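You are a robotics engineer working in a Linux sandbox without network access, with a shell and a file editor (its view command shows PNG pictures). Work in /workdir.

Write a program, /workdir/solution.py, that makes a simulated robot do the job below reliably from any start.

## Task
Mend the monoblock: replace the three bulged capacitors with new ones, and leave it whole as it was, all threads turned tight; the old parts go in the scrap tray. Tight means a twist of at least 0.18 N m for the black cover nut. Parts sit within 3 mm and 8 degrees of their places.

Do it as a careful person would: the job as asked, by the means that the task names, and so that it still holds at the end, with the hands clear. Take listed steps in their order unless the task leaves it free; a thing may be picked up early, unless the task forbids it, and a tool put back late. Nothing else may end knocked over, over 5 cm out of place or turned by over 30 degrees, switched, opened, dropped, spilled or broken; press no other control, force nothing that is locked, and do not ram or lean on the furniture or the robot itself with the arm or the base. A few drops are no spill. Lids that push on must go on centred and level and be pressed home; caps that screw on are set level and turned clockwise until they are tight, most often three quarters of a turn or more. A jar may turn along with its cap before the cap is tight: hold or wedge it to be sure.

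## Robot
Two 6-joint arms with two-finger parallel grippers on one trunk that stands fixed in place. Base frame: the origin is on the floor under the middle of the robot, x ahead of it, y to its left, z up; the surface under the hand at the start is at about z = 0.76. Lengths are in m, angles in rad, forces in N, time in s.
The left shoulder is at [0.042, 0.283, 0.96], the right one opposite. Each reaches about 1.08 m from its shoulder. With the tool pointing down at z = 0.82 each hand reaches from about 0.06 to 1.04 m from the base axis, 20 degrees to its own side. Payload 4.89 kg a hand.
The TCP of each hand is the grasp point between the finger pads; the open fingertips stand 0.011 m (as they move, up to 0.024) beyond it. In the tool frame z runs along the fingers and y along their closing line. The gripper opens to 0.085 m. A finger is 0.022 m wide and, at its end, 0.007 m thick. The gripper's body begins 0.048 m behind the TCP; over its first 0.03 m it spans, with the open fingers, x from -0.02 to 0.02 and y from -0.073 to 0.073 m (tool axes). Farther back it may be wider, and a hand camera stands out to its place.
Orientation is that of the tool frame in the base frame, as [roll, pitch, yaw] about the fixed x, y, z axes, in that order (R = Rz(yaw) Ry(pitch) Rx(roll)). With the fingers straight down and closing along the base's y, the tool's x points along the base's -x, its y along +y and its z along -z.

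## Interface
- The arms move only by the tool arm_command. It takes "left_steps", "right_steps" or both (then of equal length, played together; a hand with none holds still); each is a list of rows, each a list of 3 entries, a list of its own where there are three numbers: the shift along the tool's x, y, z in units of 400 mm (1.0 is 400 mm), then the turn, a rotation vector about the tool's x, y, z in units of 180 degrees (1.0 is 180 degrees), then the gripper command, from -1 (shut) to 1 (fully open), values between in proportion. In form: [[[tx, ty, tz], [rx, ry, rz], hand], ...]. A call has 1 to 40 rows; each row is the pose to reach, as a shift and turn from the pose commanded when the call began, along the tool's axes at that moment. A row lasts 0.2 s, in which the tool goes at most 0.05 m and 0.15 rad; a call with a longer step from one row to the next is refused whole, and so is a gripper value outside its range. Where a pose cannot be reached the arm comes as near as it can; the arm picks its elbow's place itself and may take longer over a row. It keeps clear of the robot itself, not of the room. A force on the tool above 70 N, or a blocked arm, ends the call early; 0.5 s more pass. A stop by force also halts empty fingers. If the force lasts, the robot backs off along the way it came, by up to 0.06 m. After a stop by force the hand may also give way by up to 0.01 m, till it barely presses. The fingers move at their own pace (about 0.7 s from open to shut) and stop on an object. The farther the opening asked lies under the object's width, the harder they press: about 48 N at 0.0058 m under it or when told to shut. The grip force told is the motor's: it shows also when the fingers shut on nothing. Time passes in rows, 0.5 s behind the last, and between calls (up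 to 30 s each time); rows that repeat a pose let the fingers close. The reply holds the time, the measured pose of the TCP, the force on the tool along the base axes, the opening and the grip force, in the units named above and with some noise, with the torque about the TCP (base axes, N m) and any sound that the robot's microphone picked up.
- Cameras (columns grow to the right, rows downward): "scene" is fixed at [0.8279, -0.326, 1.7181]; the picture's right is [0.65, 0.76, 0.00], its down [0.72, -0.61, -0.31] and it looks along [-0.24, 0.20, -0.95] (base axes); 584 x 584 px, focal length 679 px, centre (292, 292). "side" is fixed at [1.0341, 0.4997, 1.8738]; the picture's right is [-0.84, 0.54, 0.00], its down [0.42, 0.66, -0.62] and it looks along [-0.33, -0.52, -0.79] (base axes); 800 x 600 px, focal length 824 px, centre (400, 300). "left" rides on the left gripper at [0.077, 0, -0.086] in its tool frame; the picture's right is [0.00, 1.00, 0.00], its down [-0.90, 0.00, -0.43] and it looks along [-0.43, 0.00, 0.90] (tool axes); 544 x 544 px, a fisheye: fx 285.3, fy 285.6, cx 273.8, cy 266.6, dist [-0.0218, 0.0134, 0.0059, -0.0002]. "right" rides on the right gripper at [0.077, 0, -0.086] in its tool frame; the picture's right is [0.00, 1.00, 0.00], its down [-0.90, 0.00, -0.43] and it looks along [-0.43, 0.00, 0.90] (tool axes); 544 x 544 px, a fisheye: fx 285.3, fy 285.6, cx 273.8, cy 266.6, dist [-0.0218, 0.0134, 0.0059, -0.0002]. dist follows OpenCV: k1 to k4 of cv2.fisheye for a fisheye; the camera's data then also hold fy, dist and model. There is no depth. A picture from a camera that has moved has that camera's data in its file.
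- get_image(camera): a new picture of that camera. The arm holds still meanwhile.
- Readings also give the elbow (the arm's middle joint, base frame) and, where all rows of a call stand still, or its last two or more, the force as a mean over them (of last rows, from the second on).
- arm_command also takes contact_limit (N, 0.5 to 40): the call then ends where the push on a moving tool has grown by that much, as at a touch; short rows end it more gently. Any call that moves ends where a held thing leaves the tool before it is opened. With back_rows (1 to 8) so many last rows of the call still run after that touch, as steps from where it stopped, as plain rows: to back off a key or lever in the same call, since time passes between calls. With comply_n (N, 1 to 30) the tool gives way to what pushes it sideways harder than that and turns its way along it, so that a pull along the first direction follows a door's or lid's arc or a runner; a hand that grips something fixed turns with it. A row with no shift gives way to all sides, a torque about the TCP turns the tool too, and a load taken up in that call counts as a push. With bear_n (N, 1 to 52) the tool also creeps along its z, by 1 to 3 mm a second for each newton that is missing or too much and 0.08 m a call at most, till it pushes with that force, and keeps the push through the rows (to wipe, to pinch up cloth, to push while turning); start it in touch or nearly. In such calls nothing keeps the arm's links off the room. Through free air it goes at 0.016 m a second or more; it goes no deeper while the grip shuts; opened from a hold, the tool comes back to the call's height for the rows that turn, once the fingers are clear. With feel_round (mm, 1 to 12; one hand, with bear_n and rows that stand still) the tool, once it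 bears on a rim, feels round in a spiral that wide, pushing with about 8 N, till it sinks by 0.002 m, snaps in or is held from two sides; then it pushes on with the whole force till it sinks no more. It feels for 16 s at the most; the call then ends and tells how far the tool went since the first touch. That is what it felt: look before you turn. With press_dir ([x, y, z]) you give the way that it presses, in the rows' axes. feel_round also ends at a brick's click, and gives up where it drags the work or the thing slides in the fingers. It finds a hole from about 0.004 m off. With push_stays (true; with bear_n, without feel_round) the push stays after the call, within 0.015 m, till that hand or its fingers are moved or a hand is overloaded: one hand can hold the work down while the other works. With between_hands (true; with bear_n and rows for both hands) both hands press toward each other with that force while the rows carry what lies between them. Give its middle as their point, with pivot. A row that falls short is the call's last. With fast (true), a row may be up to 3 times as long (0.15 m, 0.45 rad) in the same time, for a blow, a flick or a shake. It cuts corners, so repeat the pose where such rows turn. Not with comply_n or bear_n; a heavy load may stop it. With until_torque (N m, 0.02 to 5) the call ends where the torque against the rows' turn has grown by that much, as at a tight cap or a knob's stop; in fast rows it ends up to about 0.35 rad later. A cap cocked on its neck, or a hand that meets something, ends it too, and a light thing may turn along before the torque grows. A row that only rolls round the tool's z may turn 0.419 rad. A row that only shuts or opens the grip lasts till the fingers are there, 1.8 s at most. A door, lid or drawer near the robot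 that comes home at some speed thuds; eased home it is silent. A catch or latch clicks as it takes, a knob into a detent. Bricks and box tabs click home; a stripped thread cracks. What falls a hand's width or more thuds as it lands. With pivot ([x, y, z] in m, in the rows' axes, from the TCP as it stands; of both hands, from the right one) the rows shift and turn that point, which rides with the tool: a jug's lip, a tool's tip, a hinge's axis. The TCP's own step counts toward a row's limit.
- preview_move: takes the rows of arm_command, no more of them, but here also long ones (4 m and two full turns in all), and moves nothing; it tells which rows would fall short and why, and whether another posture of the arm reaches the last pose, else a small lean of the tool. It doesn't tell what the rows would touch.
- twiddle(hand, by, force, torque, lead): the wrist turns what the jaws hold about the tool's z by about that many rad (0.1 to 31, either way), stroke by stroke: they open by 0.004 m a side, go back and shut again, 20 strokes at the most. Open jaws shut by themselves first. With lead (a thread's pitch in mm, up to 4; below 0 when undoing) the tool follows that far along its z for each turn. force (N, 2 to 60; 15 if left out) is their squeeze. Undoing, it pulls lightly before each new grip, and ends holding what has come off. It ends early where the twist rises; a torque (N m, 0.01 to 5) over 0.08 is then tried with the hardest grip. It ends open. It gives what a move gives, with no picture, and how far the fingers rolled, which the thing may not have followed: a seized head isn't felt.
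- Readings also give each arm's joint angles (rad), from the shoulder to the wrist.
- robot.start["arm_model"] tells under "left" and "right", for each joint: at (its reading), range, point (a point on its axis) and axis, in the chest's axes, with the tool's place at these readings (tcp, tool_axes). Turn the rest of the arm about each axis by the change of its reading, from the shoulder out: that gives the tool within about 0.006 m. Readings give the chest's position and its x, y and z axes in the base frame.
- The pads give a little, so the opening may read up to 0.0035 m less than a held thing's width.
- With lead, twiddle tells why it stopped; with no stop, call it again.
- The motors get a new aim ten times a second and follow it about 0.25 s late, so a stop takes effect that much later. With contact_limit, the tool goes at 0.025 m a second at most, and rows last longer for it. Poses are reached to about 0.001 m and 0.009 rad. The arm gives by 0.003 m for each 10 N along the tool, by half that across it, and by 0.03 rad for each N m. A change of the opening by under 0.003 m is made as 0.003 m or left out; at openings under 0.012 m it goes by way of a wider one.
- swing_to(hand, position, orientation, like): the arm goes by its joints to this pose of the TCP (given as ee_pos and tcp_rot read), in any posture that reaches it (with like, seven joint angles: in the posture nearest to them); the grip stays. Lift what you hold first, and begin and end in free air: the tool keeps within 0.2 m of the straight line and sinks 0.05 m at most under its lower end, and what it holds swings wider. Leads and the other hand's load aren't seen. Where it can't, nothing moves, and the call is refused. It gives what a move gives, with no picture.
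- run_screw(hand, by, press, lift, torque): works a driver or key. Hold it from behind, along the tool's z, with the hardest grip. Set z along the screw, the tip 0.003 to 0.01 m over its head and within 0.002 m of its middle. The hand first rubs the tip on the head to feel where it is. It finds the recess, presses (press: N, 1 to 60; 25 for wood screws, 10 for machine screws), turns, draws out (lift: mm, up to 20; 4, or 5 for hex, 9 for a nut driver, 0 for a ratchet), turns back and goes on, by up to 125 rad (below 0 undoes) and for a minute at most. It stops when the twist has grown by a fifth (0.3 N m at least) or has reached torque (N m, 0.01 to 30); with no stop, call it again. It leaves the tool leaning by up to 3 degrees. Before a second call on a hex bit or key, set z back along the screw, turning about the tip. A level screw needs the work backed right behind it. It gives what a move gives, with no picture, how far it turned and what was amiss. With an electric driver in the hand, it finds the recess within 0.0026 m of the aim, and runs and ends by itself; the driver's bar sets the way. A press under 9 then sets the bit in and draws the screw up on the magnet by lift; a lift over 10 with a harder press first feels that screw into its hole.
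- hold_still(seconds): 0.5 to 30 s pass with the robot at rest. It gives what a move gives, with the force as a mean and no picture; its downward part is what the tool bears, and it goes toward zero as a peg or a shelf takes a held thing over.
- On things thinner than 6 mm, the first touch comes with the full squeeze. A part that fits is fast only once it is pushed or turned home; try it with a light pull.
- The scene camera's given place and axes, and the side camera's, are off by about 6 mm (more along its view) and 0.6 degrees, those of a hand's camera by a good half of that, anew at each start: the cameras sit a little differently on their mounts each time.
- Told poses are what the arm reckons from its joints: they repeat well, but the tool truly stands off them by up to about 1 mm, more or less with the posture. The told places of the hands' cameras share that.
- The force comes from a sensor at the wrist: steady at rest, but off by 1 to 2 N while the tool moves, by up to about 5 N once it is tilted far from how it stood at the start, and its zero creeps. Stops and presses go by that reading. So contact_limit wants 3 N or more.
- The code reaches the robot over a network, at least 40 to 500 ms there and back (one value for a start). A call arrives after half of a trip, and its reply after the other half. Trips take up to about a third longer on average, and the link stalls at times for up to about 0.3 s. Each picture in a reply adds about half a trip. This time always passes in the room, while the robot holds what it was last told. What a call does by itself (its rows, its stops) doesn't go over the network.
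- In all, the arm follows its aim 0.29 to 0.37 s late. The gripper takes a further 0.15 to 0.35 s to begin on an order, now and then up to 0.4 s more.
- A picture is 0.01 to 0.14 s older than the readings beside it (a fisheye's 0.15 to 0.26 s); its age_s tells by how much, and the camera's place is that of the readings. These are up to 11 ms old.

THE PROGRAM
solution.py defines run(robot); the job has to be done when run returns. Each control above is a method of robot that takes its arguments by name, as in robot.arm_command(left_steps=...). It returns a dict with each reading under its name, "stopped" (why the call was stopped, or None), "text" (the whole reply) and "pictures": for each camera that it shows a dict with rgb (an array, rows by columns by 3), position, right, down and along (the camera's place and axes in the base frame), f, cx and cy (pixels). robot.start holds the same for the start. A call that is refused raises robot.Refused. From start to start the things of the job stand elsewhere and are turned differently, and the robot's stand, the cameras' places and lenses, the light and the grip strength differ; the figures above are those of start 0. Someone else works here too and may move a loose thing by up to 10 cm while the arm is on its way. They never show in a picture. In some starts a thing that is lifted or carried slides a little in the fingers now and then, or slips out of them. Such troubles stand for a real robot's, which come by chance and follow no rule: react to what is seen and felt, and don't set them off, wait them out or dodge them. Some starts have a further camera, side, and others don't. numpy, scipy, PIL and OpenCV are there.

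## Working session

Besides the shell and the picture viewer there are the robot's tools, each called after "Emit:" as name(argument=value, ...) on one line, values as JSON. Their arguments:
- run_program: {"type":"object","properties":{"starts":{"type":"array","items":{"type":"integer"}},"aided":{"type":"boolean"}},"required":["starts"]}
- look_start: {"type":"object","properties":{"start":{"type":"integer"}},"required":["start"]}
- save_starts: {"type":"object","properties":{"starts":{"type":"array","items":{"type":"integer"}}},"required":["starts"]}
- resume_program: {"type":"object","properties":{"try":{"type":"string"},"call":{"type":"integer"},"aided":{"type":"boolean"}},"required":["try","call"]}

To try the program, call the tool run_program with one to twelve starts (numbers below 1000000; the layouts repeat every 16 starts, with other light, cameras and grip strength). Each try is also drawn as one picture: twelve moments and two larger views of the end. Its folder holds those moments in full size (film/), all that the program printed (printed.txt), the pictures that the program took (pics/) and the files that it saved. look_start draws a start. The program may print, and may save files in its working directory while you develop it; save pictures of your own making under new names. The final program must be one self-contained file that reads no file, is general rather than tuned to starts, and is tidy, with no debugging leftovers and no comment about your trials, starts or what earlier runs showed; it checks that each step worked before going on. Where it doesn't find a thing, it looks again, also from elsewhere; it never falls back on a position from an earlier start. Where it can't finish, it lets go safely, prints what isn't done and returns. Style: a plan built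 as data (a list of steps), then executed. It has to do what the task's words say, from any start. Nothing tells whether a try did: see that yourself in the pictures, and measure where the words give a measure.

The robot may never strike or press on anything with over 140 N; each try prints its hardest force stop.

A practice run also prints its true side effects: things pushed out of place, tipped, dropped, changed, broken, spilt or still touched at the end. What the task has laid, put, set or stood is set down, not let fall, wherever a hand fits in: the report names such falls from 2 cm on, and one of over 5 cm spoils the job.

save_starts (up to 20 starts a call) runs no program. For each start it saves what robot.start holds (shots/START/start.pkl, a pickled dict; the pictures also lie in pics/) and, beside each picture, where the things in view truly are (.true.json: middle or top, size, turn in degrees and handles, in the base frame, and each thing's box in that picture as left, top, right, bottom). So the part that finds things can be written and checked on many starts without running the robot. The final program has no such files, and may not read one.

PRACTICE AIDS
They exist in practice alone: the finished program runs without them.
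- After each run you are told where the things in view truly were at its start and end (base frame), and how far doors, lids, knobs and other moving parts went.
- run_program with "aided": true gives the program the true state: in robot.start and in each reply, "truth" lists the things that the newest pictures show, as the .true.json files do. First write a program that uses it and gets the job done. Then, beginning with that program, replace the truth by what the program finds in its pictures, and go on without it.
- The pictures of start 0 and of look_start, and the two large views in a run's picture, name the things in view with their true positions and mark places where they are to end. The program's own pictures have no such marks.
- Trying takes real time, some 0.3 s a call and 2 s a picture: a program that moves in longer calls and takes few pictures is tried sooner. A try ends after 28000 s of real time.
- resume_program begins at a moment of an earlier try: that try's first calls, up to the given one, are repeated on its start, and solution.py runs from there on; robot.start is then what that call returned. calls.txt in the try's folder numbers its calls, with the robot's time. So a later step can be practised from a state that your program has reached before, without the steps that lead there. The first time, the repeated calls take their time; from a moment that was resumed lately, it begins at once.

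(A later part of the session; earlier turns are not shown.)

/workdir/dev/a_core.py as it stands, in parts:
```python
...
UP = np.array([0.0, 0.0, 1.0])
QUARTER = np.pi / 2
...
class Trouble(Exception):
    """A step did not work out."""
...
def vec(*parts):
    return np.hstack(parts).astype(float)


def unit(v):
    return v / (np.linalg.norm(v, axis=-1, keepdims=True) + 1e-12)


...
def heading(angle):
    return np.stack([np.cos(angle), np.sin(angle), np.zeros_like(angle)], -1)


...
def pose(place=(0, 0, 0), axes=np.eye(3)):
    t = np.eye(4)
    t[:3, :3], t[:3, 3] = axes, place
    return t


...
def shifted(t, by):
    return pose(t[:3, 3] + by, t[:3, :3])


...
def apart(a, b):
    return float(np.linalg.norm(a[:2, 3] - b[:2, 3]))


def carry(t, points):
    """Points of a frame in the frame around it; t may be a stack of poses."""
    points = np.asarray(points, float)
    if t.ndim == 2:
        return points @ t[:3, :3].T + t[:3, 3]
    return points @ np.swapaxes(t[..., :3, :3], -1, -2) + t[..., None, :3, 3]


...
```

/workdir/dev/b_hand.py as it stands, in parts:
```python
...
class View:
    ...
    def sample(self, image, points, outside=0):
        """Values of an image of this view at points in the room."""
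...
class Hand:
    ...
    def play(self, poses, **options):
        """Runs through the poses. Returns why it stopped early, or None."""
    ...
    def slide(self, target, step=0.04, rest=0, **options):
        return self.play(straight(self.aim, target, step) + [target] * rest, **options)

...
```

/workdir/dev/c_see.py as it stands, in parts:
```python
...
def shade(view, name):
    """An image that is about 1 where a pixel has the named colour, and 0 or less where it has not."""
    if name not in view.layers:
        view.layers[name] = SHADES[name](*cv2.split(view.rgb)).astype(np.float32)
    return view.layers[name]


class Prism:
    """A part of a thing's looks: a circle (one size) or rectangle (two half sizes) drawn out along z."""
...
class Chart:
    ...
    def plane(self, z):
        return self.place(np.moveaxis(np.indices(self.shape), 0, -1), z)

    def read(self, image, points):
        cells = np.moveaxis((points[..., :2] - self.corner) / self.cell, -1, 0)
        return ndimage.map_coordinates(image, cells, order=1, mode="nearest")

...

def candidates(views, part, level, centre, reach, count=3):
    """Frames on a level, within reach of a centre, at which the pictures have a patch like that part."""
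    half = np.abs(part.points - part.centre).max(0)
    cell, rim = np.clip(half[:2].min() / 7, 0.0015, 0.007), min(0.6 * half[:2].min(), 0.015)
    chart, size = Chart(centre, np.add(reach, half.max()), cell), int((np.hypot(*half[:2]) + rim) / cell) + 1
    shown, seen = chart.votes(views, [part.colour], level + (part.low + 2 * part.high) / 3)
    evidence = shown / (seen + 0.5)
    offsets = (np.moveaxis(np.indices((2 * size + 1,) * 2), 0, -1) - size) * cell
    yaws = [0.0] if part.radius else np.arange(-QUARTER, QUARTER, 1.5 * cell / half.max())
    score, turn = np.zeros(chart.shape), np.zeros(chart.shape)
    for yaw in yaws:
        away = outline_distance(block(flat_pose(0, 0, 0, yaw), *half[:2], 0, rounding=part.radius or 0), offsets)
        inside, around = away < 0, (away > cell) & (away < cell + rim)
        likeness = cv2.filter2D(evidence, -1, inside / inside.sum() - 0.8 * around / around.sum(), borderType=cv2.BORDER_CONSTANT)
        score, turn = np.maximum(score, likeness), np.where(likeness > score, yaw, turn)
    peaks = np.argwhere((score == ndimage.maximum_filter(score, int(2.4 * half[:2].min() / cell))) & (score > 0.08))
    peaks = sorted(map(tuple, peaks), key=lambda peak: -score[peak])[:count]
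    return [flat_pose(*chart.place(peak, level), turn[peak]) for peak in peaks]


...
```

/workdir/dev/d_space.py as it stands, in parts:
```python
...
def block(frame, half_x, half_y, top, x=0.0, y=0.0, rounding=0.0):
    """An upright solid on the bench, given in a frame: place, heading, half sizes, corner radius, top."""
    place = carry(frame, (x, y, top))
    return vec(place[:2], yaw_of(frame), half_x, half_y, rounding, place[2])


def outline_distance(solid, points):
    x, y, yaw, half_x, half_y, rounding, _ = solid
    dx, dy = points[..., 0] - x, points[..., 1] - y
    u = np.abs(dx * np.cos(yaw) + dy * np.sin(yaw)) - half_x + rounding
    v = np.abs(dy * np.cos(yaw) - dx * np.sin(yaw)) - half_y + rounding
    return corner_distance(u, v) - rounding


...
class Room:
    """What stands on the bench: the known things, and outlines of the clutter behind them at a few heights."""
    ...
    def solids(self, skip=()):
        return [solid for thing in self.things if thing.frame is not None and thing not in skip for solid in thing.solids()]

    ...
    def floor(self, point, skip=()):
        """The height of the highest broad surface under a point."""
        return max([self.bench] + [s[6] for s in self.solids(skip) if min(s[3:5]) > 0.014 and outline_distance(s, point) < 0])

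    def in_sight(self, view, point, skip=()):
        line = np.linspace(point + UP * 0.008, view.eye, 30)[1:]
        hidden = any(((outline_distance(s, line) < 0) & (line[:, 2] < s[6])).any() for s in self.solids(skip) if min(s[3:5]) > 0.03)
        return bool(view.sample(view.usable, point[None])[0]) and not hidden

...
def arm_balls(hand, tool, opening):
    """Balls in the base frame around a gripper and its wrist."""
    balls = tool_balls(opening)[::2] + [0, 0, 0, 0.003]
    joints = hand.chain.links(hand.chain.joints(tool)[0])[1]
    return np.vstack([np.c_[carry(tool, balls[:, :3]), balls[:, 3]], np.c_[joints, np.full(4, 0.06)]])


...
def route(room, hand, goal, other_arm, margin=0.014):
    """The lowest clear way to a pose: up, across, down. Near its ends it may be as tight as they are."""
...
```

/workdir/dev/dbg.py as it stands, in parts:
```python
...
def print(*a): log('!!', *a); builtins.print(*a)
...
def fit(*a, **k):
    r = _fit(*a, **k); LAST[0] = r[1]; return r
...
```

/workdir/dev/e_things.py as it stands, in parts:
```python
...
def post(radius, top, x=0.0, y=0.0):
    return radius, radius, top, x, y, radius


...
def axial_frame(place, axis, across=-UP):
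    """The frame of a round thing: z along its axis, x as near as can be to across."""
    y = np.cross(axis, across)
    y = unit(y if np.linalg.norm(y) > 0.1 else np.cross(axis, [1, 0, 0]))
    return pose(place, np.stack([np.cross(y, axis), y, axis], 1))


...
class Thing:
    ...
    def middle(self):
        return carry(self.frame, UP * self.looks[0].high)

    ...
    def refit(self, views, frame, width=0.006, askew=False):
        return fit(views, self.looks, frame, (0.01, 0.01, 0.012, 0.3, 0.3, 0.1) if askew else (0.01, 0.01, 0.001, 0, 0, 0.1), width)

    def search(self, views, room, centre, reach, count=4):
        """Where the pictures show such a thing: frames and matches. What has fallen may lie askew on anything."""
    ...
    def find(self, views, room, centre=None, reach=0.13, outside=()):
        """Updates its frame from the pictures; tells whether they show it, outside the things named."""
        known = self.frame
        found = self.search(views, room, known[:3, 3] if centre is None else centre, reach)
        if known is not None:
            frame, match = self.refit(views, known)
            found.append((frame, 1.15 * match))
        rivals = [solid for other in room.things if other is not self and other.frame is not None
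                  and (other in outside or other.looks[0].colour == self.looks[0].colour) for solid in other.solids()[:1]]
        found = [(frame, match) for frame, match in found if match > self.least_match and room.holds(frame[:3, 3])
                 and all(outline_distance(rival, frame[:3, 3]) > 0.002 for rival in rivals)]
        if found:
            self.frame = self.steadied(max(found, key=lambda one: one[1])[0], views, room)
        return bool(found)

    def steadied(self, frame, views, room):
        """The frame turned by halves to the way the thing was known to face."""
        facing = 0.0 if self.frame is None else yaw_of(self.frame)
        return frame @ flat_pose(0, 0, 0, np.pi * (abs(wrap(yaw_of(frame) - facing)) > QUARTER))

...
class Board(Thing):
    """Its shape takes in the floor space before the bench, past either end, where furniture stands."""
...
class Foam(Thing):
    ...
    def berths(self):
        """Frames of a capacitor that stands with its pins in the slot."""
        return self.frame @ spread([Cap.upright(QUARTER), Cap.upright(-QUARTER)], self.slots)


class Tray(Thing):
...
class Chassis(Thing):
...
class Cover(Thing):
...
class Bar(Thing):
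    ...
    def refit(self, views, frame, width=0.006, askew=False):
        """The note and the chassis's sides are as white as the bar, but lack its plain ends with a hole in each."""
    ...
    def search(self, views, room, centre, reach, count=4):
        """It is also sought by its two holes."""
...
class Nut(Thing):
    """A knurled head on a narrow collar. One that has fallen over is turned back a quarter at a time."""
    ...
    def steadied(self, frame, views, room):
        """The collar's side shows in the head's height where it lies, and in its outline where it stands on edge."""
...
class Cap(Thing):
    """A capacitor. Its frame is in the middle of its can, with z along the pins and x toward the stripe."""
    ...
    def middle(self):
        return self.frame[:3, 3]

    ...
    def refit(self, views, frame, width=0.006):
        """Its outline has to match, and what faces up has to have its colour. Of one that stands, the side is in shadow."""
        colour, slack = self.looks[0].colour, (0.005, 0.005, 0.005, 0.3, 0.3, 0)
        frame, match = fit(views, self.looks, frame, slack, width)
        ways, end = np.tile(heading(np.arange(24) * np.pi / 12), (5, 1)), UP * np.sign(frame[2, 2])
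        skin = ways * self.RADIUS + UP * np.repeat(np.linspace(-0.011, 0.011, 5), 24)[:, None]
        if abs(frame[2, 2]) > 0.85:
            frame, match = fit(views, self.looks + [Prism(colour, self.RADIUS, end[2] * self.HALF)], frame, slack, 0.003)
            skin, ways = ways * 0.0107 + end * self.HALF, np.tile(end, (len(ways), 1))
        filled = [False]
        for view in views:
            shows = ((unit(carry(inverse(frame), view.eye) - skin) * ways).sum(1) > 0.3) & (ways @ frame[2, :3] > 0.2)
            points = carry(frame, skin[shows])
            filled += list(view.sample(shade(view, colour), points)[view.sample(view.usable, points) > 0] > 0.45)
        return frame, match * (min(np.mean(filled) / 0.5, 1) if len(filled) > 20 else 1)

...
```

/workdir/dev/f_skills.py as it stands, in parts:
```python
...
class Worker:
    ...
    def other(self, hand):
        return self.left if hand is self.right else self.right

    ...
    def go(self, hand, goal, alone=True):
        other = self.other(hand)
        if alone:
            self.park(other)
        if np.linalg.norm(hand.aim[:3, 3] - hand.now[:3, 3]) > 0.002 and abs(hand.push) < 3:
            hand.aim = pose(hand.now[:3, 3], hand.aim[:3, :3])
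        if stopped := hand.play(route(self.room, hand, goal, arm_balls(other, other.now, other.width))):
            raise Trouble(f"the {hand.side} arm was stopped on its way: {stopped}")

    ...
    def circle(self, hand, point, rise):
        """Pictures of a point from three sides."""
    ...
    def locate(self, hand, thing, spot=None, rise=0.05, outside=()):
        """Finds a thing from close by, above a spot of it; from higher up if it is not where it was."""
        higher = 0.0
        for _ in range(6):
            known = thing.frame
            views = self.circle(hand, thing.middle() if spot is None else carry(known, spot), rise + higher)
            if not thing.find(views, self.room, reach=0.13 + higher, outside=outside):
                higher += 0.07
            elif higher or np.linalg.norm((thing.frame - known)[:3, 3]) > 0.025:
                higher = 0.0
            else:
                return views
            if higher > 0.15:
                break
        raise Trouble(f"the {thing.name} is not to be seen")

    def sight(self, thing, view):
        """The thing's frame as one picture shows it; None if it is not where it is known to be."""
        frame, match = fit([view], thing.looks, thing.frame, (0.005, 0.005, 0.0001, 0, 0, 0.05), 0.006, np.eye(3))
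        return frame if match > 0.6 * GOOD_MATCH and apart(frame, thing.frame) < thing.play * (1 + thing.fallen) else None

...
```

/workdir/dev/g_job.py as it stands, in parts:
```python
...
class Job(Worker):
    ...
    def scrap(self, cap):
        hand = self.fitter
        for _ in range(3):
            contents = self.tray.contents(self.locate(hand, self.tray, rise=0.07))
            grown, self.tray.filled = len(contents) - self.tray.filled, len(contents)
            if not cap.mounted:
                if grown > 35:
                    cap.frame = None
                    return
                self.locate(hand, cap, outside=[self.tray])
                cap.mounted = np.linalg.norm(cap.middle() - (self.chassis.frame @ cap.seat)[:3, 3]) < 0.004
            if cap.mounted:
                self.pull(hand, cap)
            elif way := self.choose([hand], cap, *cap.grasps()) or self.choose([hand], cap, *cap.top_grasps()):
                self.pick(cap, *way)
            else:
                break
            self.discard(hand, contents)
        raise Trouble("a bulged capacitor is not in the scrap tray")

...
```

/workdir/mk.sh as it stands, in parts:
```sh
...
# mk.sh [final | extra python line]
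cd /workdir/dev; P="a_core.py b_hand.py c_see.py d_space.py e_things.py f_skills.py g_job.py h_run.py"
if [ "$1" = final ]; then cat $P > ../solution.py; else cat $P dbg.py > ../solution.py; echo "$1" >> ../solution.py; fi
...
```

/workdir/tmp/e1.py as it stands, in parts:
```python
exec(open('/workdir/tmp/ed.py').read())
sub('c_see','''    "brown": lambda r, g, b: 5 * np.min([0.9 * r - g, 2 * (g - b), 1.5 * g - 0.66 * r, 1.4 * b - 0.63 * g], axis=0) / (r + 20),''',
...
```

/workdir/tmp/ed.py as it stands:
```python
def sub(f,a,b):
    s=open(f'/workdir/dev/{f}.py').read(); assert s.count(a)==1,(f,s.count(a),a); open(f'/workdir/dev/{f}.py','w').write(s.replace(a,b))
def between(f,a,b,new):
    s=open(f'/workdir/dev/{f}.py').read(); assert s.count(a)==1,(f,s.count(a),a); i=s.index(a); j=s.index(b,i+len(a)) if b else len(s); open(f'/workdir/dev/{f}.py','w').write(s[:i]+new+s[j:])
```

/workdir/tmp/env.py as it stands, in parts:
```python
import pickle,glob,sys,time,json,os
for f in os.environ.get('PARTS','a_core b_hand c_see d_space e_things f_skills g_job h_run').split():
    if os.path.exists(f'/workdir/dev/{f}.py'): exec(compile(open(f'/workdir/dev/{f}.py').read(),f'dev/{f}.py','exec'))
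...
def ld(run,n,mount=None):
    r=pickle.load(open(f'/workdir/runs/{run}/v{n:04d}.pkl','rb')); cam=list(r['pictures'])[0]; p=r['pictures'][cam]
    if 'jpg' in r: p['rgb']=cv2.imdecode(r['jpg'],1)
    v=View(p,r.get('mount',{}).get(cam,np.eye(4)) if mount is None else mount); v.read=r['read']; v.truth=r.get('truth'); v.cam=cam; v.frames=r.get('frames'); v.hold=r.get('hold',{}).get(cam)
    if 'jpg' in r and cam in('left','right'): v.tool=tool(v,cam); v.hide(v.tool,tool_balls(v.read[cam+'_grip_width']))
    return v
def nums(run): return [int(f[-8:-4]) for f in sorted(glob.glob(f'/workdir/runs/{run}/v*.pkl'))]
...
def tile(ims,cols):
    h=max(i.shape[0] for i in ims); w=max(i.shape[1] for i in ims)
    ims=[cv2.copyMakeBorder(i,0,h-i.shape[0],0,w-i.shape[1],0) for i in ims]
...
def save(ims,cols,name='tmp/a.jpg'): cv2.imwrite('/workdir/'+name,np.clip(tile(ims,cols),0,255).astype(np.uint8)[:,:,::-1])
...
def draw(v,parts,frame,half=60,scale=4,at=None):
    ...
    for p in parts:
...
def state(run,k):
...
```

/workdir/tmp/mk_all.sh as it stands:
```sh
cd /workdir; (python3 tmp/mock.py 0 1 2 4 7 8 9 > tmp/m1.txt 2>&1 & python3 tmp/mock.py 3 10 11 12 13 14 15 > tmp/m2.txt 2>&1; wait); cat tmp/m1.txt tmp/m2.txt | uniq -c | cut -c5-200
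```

```bash
cd /workdir && for d in runs/019* runs/02[0-2]*; do echo -n "$d:$(ls $d | grep -c '^v')/$(ls $d | grep -c '^state') "; done; echo; cat > tmp/t.py <<'EOF'
exec(open('/workdir/tmp/env.py').read())
ims=[]
for run,n,col,c in (('024_start30',259,'brown',(0.81,-0.102,0.809)),('021_start0',552,'blue',(0.7,-0.457,0.772)),('024_start24',611,'blue',(0.721,-0.515,0.776)),('024_start30',292,'brown',(0.6476,-0.2233,0.7965))):
    views=[ld(run,n+k) for k in (0,2,4)]; cap=Cap(col); job=state(run,9); room=job.room; room.open_part=block(job.board.frame,0.195,0.59,0,0.06)
    print(run,n)
    for rise in (0.016,0.036,0.056): print('  ',rise,[s[:3,3].round(3) for s in candidates(views,Prism(col,0.0135,0),room.bench+rise,c,0.13,3)])
    found=cap.search(views,room,np.array(c),0.13)
    for f,m in found: print('   found',f[:3,3],f[:3,2].round(2),round(m,2))
    print('   sight',[room.in_sight(v,np.array(c)) for v in views])
    for v in views: ims.append(draw(v,cap.looks,found[0][0] if found else pose(c),80,2.5,at=np.array(c)))
save(ims,3)
EOF
python3 tmp/t.py
```

```text
runs/019_start0:534/12 runs/019_start1:182/17 runs/019_start11:120/7 runs/019_start13:185/17 runs/019_start2:201/13 runs/019_start5:170/17 runs/019_start6:168/17 runs/019_start8:170/17 runs/020_start0:236/16 runs/020_start10:174/2 runs/020_start11:169/2 runs/020_start12:185/2 runs/020_start14:181/2 runs/020_start15:175/2 runs/020_start2:194/17 runs/020_start3:163/2 runs/020_start4:182/2 runs/020_start7:272/2 runs/020_start9:179/2 runs/021_start0:187/11 runs/021_start17:240/17 runs/021_start18:252/2 runs/021_start19:196/2 runs/021_start20:241/2 runs/021_start21:20/2 runs/021_start22:200/17 runs/021_start24:123/2 runs/021_start25:108/7 runs/021_start27:114/2 runs/021_start28:297/2 runs/021_start7:243/2 runs/022_start11:57/2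 runs/022_start12:90/2 runs/022_start20:74/2 runs/022_start21:57/2 runs/022_start24:57/2 runs/022_start27:72/2 runs/022_start7:62/2 runs/022_start9:243/2 
024_start30 259
   0.016 [array([0.881, 0.028, 0.777]), array([0.937, 0.001, 0.777]), array([ 0.668, -0.139,  0.777])]
   0.036 [array([0.879, 0.028, 0.797]), array([ 0.927, -0.01 ,  0.797]), array([ 0.8  , -0.053,  0.797])]
   0.056 [array([ 0.676, -0.199,  0.817]), array([ 0.676, -0.168,  0.817]), array([ 0.811, -0.062,  0.817])]
   found [ 0.8097 -0.0605  0.8091] [-0.    0.02  1.  ] 0.49
   found [0.8844 0.0358 0.7775] [-0.01  1.    0.03] 0.27
   found [0.935  0.0075 0.7652] [ 0.99 -0.15 -0.04] 0.15
   found [ 0.6591 -0.1421  0.7837] [0.08 0.05 1.  ] 0.1
   sight [True, True, True]
021_start0 552
   0.016 [array([ 0.697, -0.46 ,  0.777]), array([ 0.568, -0.581,  0.777]), array([ 0.568, -0.508,  0.777])]
   0.036 [array([ 0.699, -0.464,  0.797]), array([ 0.591, -0.574,  0.797]), array([ 0.566, -0.496,  0.797])]
   0.056 [array([ 0.574, -0.491,  0.817]), array([ 0.614, -0.566,  0.817]), array([ 0.705, -0.477,  0.817])]
   found [ 0.6154 -0.5698  0.8249] [0.01 1.   0.01] 0.43
   found [ 0.696  -0.4567  0.7739] [ 1.    0.01 -0.08] 0.4
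   found [ 0.5921 -0.5771  0.8027] [0.01 1.   0.01] 0.38
   sight [True, True, True]
024_start24 611
   0.016 [array([ 0.72 , -0.518,  0.777]), array([ 0.589, -0.647,  0.777]), array([ 0.589, -0.579,  0.777])]
   0.036 [array([ 0.716, -0.518,  0.797]), array([ 0.587, -0.556,  0.797]), array([ 0.589, -0.647,  0.797])]
   0.056 [array([ 0.589, -0.647,  0.817]), array([ 0.593, -0.551,  0.817]), array([ 0.589, -0.583,  0.817])]
   found [ 0.723  -0.5141  0.7797] [ 0.77  0.61 -0.19] 0.26
   sight [True, True, True]
024_start30 292
   0.016 [array([ 0.624, -0.201,  0.777]), array([ 0.616, -0.355,  0.777]), array([ 0.516, -0.355,  0.777])]
   0.036 [array([ 0.734, -0.359,  0.797]), array([ 0.639, -0.228,  0.797]), array([ 0.626, -0.355,  0.797])]
   0.056 [array([ 0.516, -0.355,  0.817]), array([ 0.629, -0.286,  0.817]), array([ 0.633, -0.355,  0.817])]
   found [ 0.6473 -0.2232  0.7962] [0.06 1.   0.07] 0.55
   found [ 0.7356 -0.3631  0.7897] [-0.03  1.   -0.03] 0.31
   found [ 0.6395 -0.3524  0.8019] [0.02 1.   0.05] 0.29
   found [ 0.6271 -0.2897  0.8212] [ 0.2   0.98 -0.  ] 0.25
   sight [True, True, True]
```

View /workdir/tmp/a.jpg

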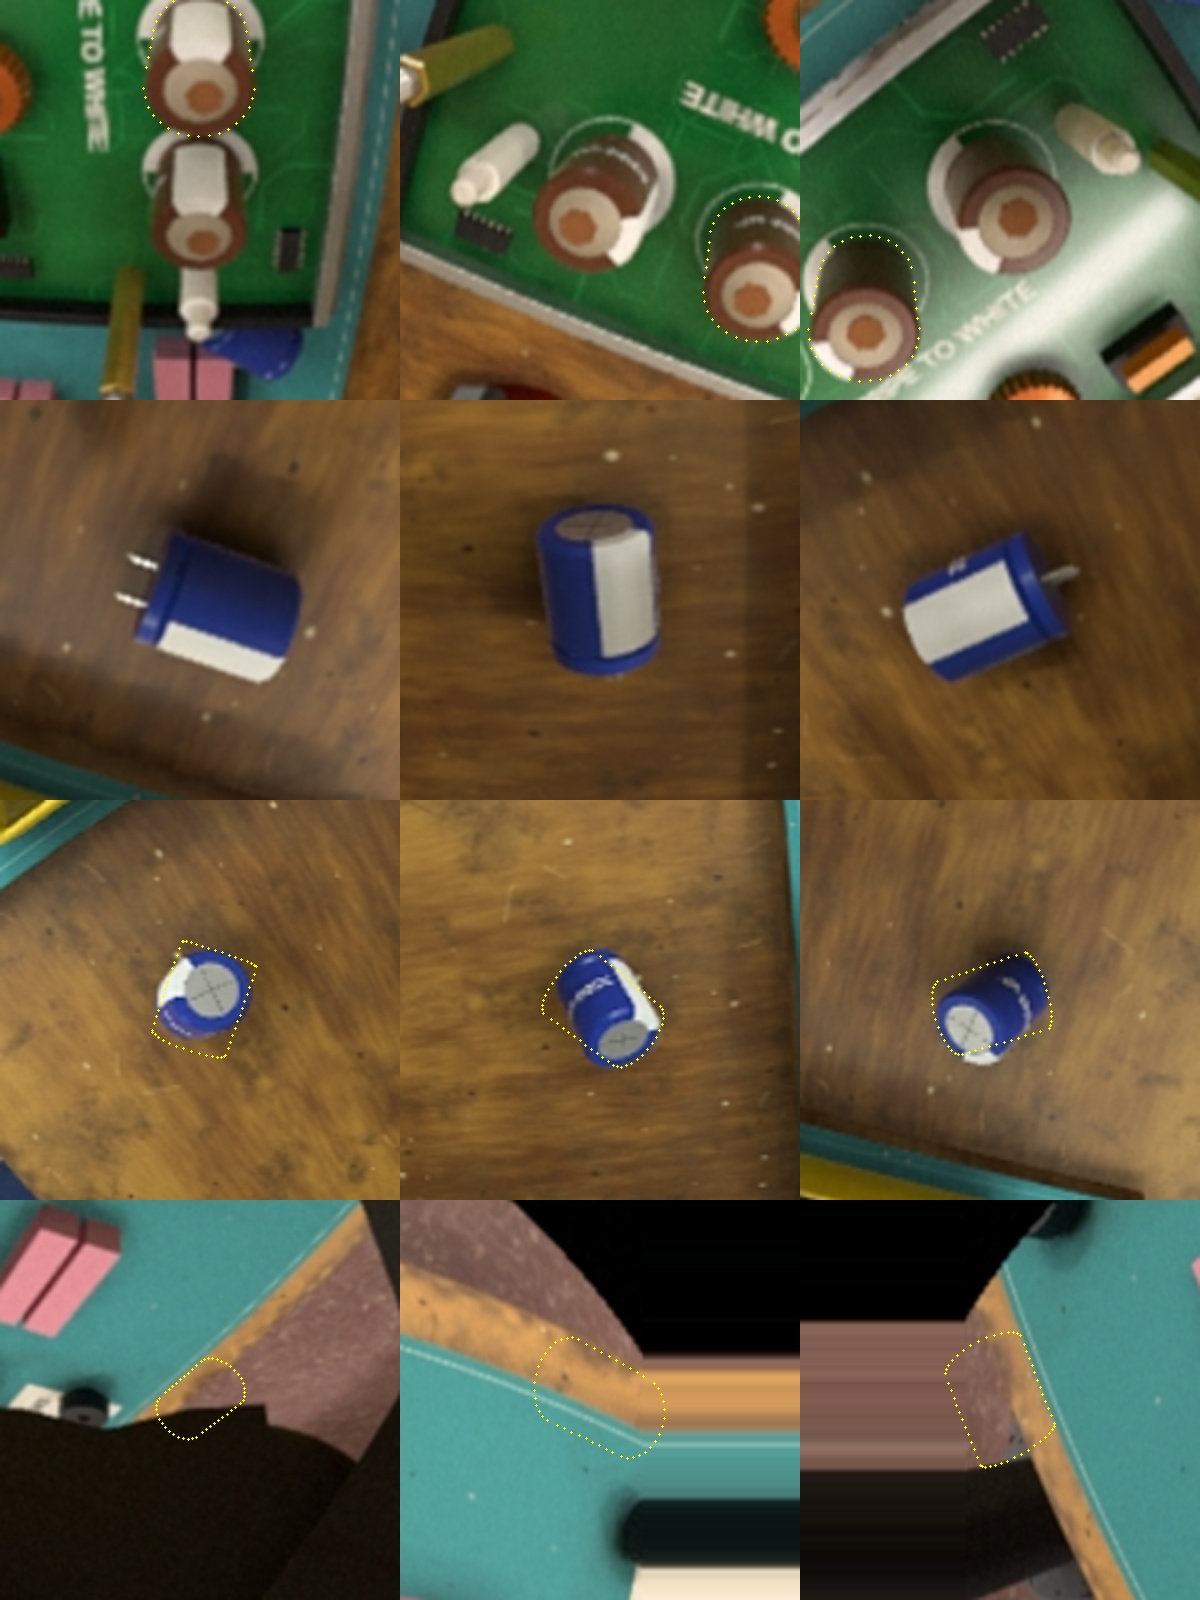

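```bash
cd /workdir && cat > tmp/e6.py <<'EOF'
exec(open('/workdir/tmp/ed.py').read())
between('e_things','''        """Its outline has to match, and what faces up has to have its colour.''','''    def steadied(self, frame, views, room):
        return frame
''','''        """Its outline has to show and to match. The side of one that stands is in shadow, so its top counts too;
        a brown one that lies has to be brown all over, since the bench's grain can mimic its outline."""
        can, slack = self.looks[0], (0.005, 0.005, 0.005, 0.3, 0.3, 0)
        frame, match = fit(views, [can], frame, slack, width)
        ways = np.tile(can.normals, (5, 1))
        side = ways * self.RADIUS + UP * np.repeat(np.linspace(-0.011, 0.011, 5), len(can.normals))[:, None]
        if abs(frame[2, 2]) > 0.75:
            frame, match = fit(views, [can, Prism(can.colour, self.RADIUS, np.sign(frame[2, 2]) * self.HALF)], frame, slack, 0.003)
        elif can.colour == "brown":
            lit = carry(frame, side[ways @ frame[2, :3] > 0.3])
            match *= min(np.mean(np.max([view.sample(shade(view, "brown"), lit) for view in views], 0) > 0.45) / 0.5, 1)
        shown = sum(view.sample(view.usable, carry(frame, 1.4 * side)).mean() ** 4 for view in views)
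        return frame, match * min(shown / 1.8, 1)

    def search(self, views, room, centre, reach, count=4):
        blob, found, tried = Prism(self.looks[0].colour, 0.0135, 0), [], []
        ways = [UP, *heading(np.arange(4) * np.pi / 4), *unit(heading(np.arange(4) * QUARTER) + 1.4 * UP)]
        for seed in [s for rise in (0.016, 0.036, 0.056) for s in candidates(views, blob, room.bench + rise, centre, reach, count, room.holds)]:
            near = [view for view in views if room.in_sight(view, seed[:3, 3])]
            near = sorted(near, key=lambda view: np.linalg.norm(view.eye - seed[:3, 3]))[:5]
            place = fit(near, self.looks, seed, (0.01, 0.01, 0.015, 0, 0, 0), 0.012)[0][:3, 3]
            new = all(np.linalg.norm(place - other) > 0.008 for other in tried)
            if new and len(near) > 1 and room.bench < place[2] < room.floor(place) + 0.05:
                tried.append(place)
                found.append(max((self.refit(near, axial_frame(place, way)) for way in ways), key=lambda one: one[1]))
        found.sort(key=lambda one: -one[1])
        return [one for k, one in enumerate(found) if all(apart(one[0], better) > 0.018 for better, _ in found[:k])]

''')
sub('c_see','''def candidates(views, part, level, centre, reach, count=3):
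    """Frames on a level, within reach of a centre, at which the pictures have a patch like that part."""''','''def candidates(views, part, level, centre, reach, count, allowed=lambda points: True):
    """Frames on a level, within reach of a centre, at which the pictures have a patch like that part."""''')
sub('c_see',"    evidence = shown / (seen + 0.5)\n","    evidence = shown / (seen + 0.5)\n")
sub('c_see',"""    peaks = np.argwhere((score == ndimage""","""    score *= allowed(chart.plane(level))
    peaks = np.argwhere((score == ndimage""")
EOF
python3 tmp/e6.py; cat > tmp/t5.py <<'EOF'
exec(open('/workdir/tmp/env.py').read())
# find() of capacitors in logged circles against the truth
rng=np.random.default_rng(0); res={}
for run in sys.argv[1:]:
    ns=nums(run); S=set(ns); last=-9; seen=set()
    base=[Board(),Tray(),Chassis(),Cover(),Bar(),Foam(0.065),Foam(0.03),Nut(),Nut()]; room=Room(0.76,base)
    for n in ns:
        if n>40 and n+2 in S and n+4 in S and n>last+4:
            last=n
            try: v0=ld(run,n)
            except Exception: continue
            t=v0.tool
            if v0.hold: continue
            for th,(_,fr) in zip(base,v0.frames): th.frame=fr
            room.open_part=block(base[0].frame,0.195,0.59,0,0.06)
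            T=[x for x in v0.truth if 'capacitor' in x['name']]
            for x in T:
                key=(x['name'],tuple(np.round(x['centre'],2))); c=np.array(x['centre'])
                if key in seen or np.linalg.norm(c[:2]-t[:2,3])>0.06 or base[4].frame is not None and base[4].frame[2,3]>0.8 or outline_distance(base[1].solids()[0],c)<0: continue
                seen.add(key)
                views=[v0,ld(run,n+2),ld(run,n+4)]; caps=[]
                for y in T:
                    k=Cap('blue' if 'new' in y['name'] else 'brown'); k.frame=axial_frame(np.array(y['centre']),-UP); caps.append(k)
                    if y is x: cap=k
                room.things=base+caps; cap.frame=shifted(cap.frame,vec(rng.normal(0,0.01,2),0.02))
                t0=time.time(); ok=cap.find(views,room,outside=[base[1]]); off=np.linalg.norm(cap.frame[:3,3]-c)
                m=cap.refit(views,cap.frame)[1] if ok else 0
                kind=(x['name'][:3],'stand' if c[2]>0.795 else 'lie','near' if np.linalg.norm(c[:2]-t[:2,3])<0.025 else 'off')
                res.setdefault(kind,[]).append((ok and off<0.0055,m,time.time()-t0))
                if not(ok and off<0.0055): print(run,n,kind,x['centre'],ok,'off %.1f m %.2f'%(off*1000,m),*((cap.frame[:3,3],cap.frame[:3,2].round(2)) if ok else ()),flush=True)
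for k,r in sorted(res.items()):
    r=np.array(r); print(k,len(r),'good',int(r[:,0].sum()),'match pct',np.percentile(r[r[:,0]>0,1],[0,10,50]).round(2) if r[:,0].any() else '','t %.1f'%r[:,2].mean())
EOF
time (python3 tmp/t5.py 024_start30 024_start31 024_start27 021_start24 021_start28 > tmp/m1.txt 2>&1 & python3 tmp/t5.py 024_start24 024_start21 021_start0 021_start17 021_start18 020_start7 > tmp/m2.txt 2>&1; wait); cat tmp/m1.txt tmp/m2.txt
```

```text
024_start31 224 ('bul', 'stand', 'near') [0.76, 0.032, 0.806] False off 21.1 m 0.00
024_start31 270 ('bul', 'stand', 'off') [0.76, -0.052, 0.806] False off 28.1 m 0.00
('bul', 'lie', 'near') 1 good 1 match pct [0.54 0.54 0.54] t 4.2
('bul', 'stand', 'near') 5 good 4 match pct [0.4  0.4  0.43] t 3.9
('bul', 'stand', 'off') 9 good 8 match pct [0.41 0.42 0.47] t 4.0
('new', 'lie', 'near') 22 good 22 match pct [0.45 0.49 0.57] t 3.7
('new', 'lie', 'off') 4 good 4 match pct [0.46 0.51 0.64] t 3.2
('new', 'stand', 'near') 21 good 21 match pct [0.46 0.47 0.54] t 2.2
('new', 'stand', 'off') 2 good 2 match pct [0.58 0.58 0.58] t 1.5
('bul', 'lie', 'off') 1 good 1 match pct [0.55 0.55 0.55] t 8.0
('bul', 'stand', 'near') 6 good 6 match pct [0.4  0.42 0.47] t 4.7
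('bul', 'stand', 'off') 12 good 12 match pct [0.45 0.47 0.48] t 4.8
('new', 'lie', 'near') 33 good 33 match pct [0.42 0.53 0.59] t 3.3
('new', 'lie', 'off') 1 good 1 match pct [0.75 0.75 0.75] t 4.6
('new', 'stand', 'near') 30 good 30 match pct [0.41 0.49 0.59] t 2.5
('new', 'stand', 'off') 3 good 3 match pct [0.5  0.5  0.54] t 2.3
real	5m0.977s
user	8m26.114s
sys	0m1.825s
```

```bash
cd /workdir && cat tmp/track.py | head -30; cat > tmp/e6.py <<'EOF'
exec(open('/workdir/tmp/ed.py').read())
sub('e_things',"""            frame, match = fit(views, [can, Prism(can.colour, self.RADIUS, np.sign(frame[2, 2]) * self.HALF)], frame, slack, 0.003)
""","""            top = Prism(can.colour, self.RADIUS, np.sign(frame[2, 2]) * self.HALF, count=64)
            frame, match = fit(views, [can, top], frame, slack, 0.003)
""")
sub('f_skills',"""        if stopped := hand.play(route(self.room, hand, goal, arm_balls(other, other.now, other.width))):
""","""        way = [hand.aim] + route(self.room, hand, goal, arm_balls(other, other.now, other.width))
        if stopped := hand.play(way[1:]):
            reached = np.argmin(np.abs(np.array(way) - hand.now).sum((1, 2)))
            hand.slide(way[max(reached - 1, 0)], 0.01)
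""")
between('f_skills','''        """Finds a thing from close by, above a spot of it; from higher up if it is not where it was."""''','''    def sight(self, thing, view):''','''        """Finds a thing from close by, above a spot of it. If it is not where it was, it is sought from higher up,
        and what shows from there counts only once a close look bears it out."""
        last, refuted = thing.frame, []
        for higher in (0.0, 0.07, 0.14):
            for afar in (higher, 0.0, 0.0):
                known = thing.frame
                views = self.circle(hand, thing.middle() if spot is None else carry(known, spot), rise + afar)
                if not thing.find(views, self.room, reach=0.13 + afar, outside=[*outside, *refuted]):
                    break
                if not afar and np.linalg.norm((thing.frame - known)[:3, 3]) < 0.025:
                    return views
            refuted += [] if thing.frame is last else [block(thing.frame, *post(0.015, 0))]
            thing.frame = last
        raise Trouble(f"the {thing.name} is not to be seen")

''')
sub('e_things','tells whether they show it, outside the things named."""','tells whether they show it, outside the solids given."""')
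sub('e_things',"""        rivals = [solid for other in room.things if other is not self and other.frame is not None
                  and (other in outside or other.looks[0].colour == self.looks[0].colour) for solid in other.solids()[:1]]
""","""        rivals = [*outside, *(other.solids()[0] for other in room.things if other is not self and other.frame is not None
                              and other.looks[0].colour == self.looks[0].colour)]
""")
sub('g_job',"self.locate(hand, cap, outside=[self.tray])","self.locate(hand, cap, outside=self.tray.solids())")
EOF
python3 tmp/e6.py; grep -n "def find" -A16 dev/e_things.py | head -24
```

```text
exec(open('/workdir/tmp/env.py').read())
# true moves of the chassis/board/tray between pictures
for run in sys.argv[1:]:
    last={}; print('==',run)
    for n in nums(run):
        r=pickle.load(open(f'runs/{run}/v{n:04d}.pkl','rb'))
        for t in r.get('truth') or []:
            if t['name'] in('monoblock chassis','teal job board','scrap tray') and 'centre' in t:
                p=np.array(t['centre'][:2]+[t.get('yaw',0)/1000])
                k=t['name']
                if k in last and np.abs(p-last[k][1]).max()>0.0025: print('  ',k,last[k][0],'->',n,((p-last[k][1])*1000).round())
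                if k not in last or np.abs(p-last[k][1]).max()>0.0025: last[k]=(n,p)
                else: last[k]=(n,last[k][1])
77:    def find(self, views, room, centre=None, reach=0.13, outside=()):
78-        """Updates its frame from the pictures; tells whether they show it, outside the solids given."""
79-        known = self.frame
80-        found = self.search(views, room, known[:3, 3] if centre is None else centre, reach)
81-        if known is not None:
82-            frame, match = self.refit(views, known)
83-            found.append((frame, 1.15 * match))
84-        rivals = [*outside, *(other.solids()[0] for other in room.things if other is not self and other.frame is not None
85-                              and other.looks[0].colour == self.looks[0].colour)]
86-        found = [(frame, match) for frame, match in found if match > self.least_match and room.holds(frame[:3, 3])
87-                 and all(outline_distance(rival, frame[:3, 3]) > 0.002 for rival in rivals)]
88-        if found:
89-            self.frame = self.steadied(max(found, key=lambda one: one[1])[0], views, room)
90-        return bool(found)
91-
92-    def steadied(self, frame, views, room):
93-        """The frame turned by halves to the way the thing was known to face."""
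```

```bash
cd /workdir && ls && cat mk.sh && wc -l dev/*.py && ./mk.sh && bash tmp/mk_all.sh
```

```text
__pycache__
dev
dev_bak1
dev_bak2
dev_bak3
keep
mk.sh
pics
runs
shots
solution.py
start0
tmp
#!/bin/bash
# mk.sh [final | extra python line]
cd /workdir/dev; P="a_core.py b_hand.py c_see.py d_space.py e_things.py f_skills.py g_job.py h_run.py"
if [ "$1" = final ]; then cat $P > ../solution.py; else cat $P dbg.py > ../solution.py; echo "$1" >> ../solution.py; fi
python3 -m py_compile ../solution.py
   186 dev/a_core.py
   220 dev/b_hand.py
   212 dev/c_see.py
   193 dev/d_space.py
   162 dev/dbg.py
   429 dev/e_things.py
   210 dev/f_skills.py
   548 dev/g_job.py
    49 dev/h_run.py
    62 dev/lib0.py
    21 dev/x1.py
    49 dev/x2.py
    15 dev/x3.py
    24 dev/x4.py
  2380 total
  1 === start 0 3
  1   done to 16 calls 335 t 745 cpu 37
  1 === start 1 3
  1   done to 16 calls 335 t 735 cpu 29
  1 === start 2 3
  1   done to 16 calls 350 t 768 cpu 25
  1 === start 4 3
  1   done to 16 calls 348 t 752 cpu 27
  1 === start 7 3
  1   done to 16 calls 351 t 785 cpu 24
  1 === start 8 3
  1   done to 16 calls 361 t 795 cpu 37
  1 === start 9 3
  1   done to 16 calls 348 t 760 cpu 38
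  1 === start 3 3
  1   done to 16 calls 335 t 729 cpu 29
  1 === start 10 3
  1   done to 16 calls 335 t 724 cpu 31
  1 === start 11 3
  1   done to 16 calls 351 t 794 cpu 24
  1 === start 12 3
  1   done to 16 calls 350 t 778 cpu 33
  1 === start 13 3
  1   done to 16 calls 339 t 760 cpu 26
  1 === start 14 3
  1   done to 16 calls 363 t 798 cpu 30
  1 === start 15 3
  1   done to 16 calls 362 t 799 cpu 35
```

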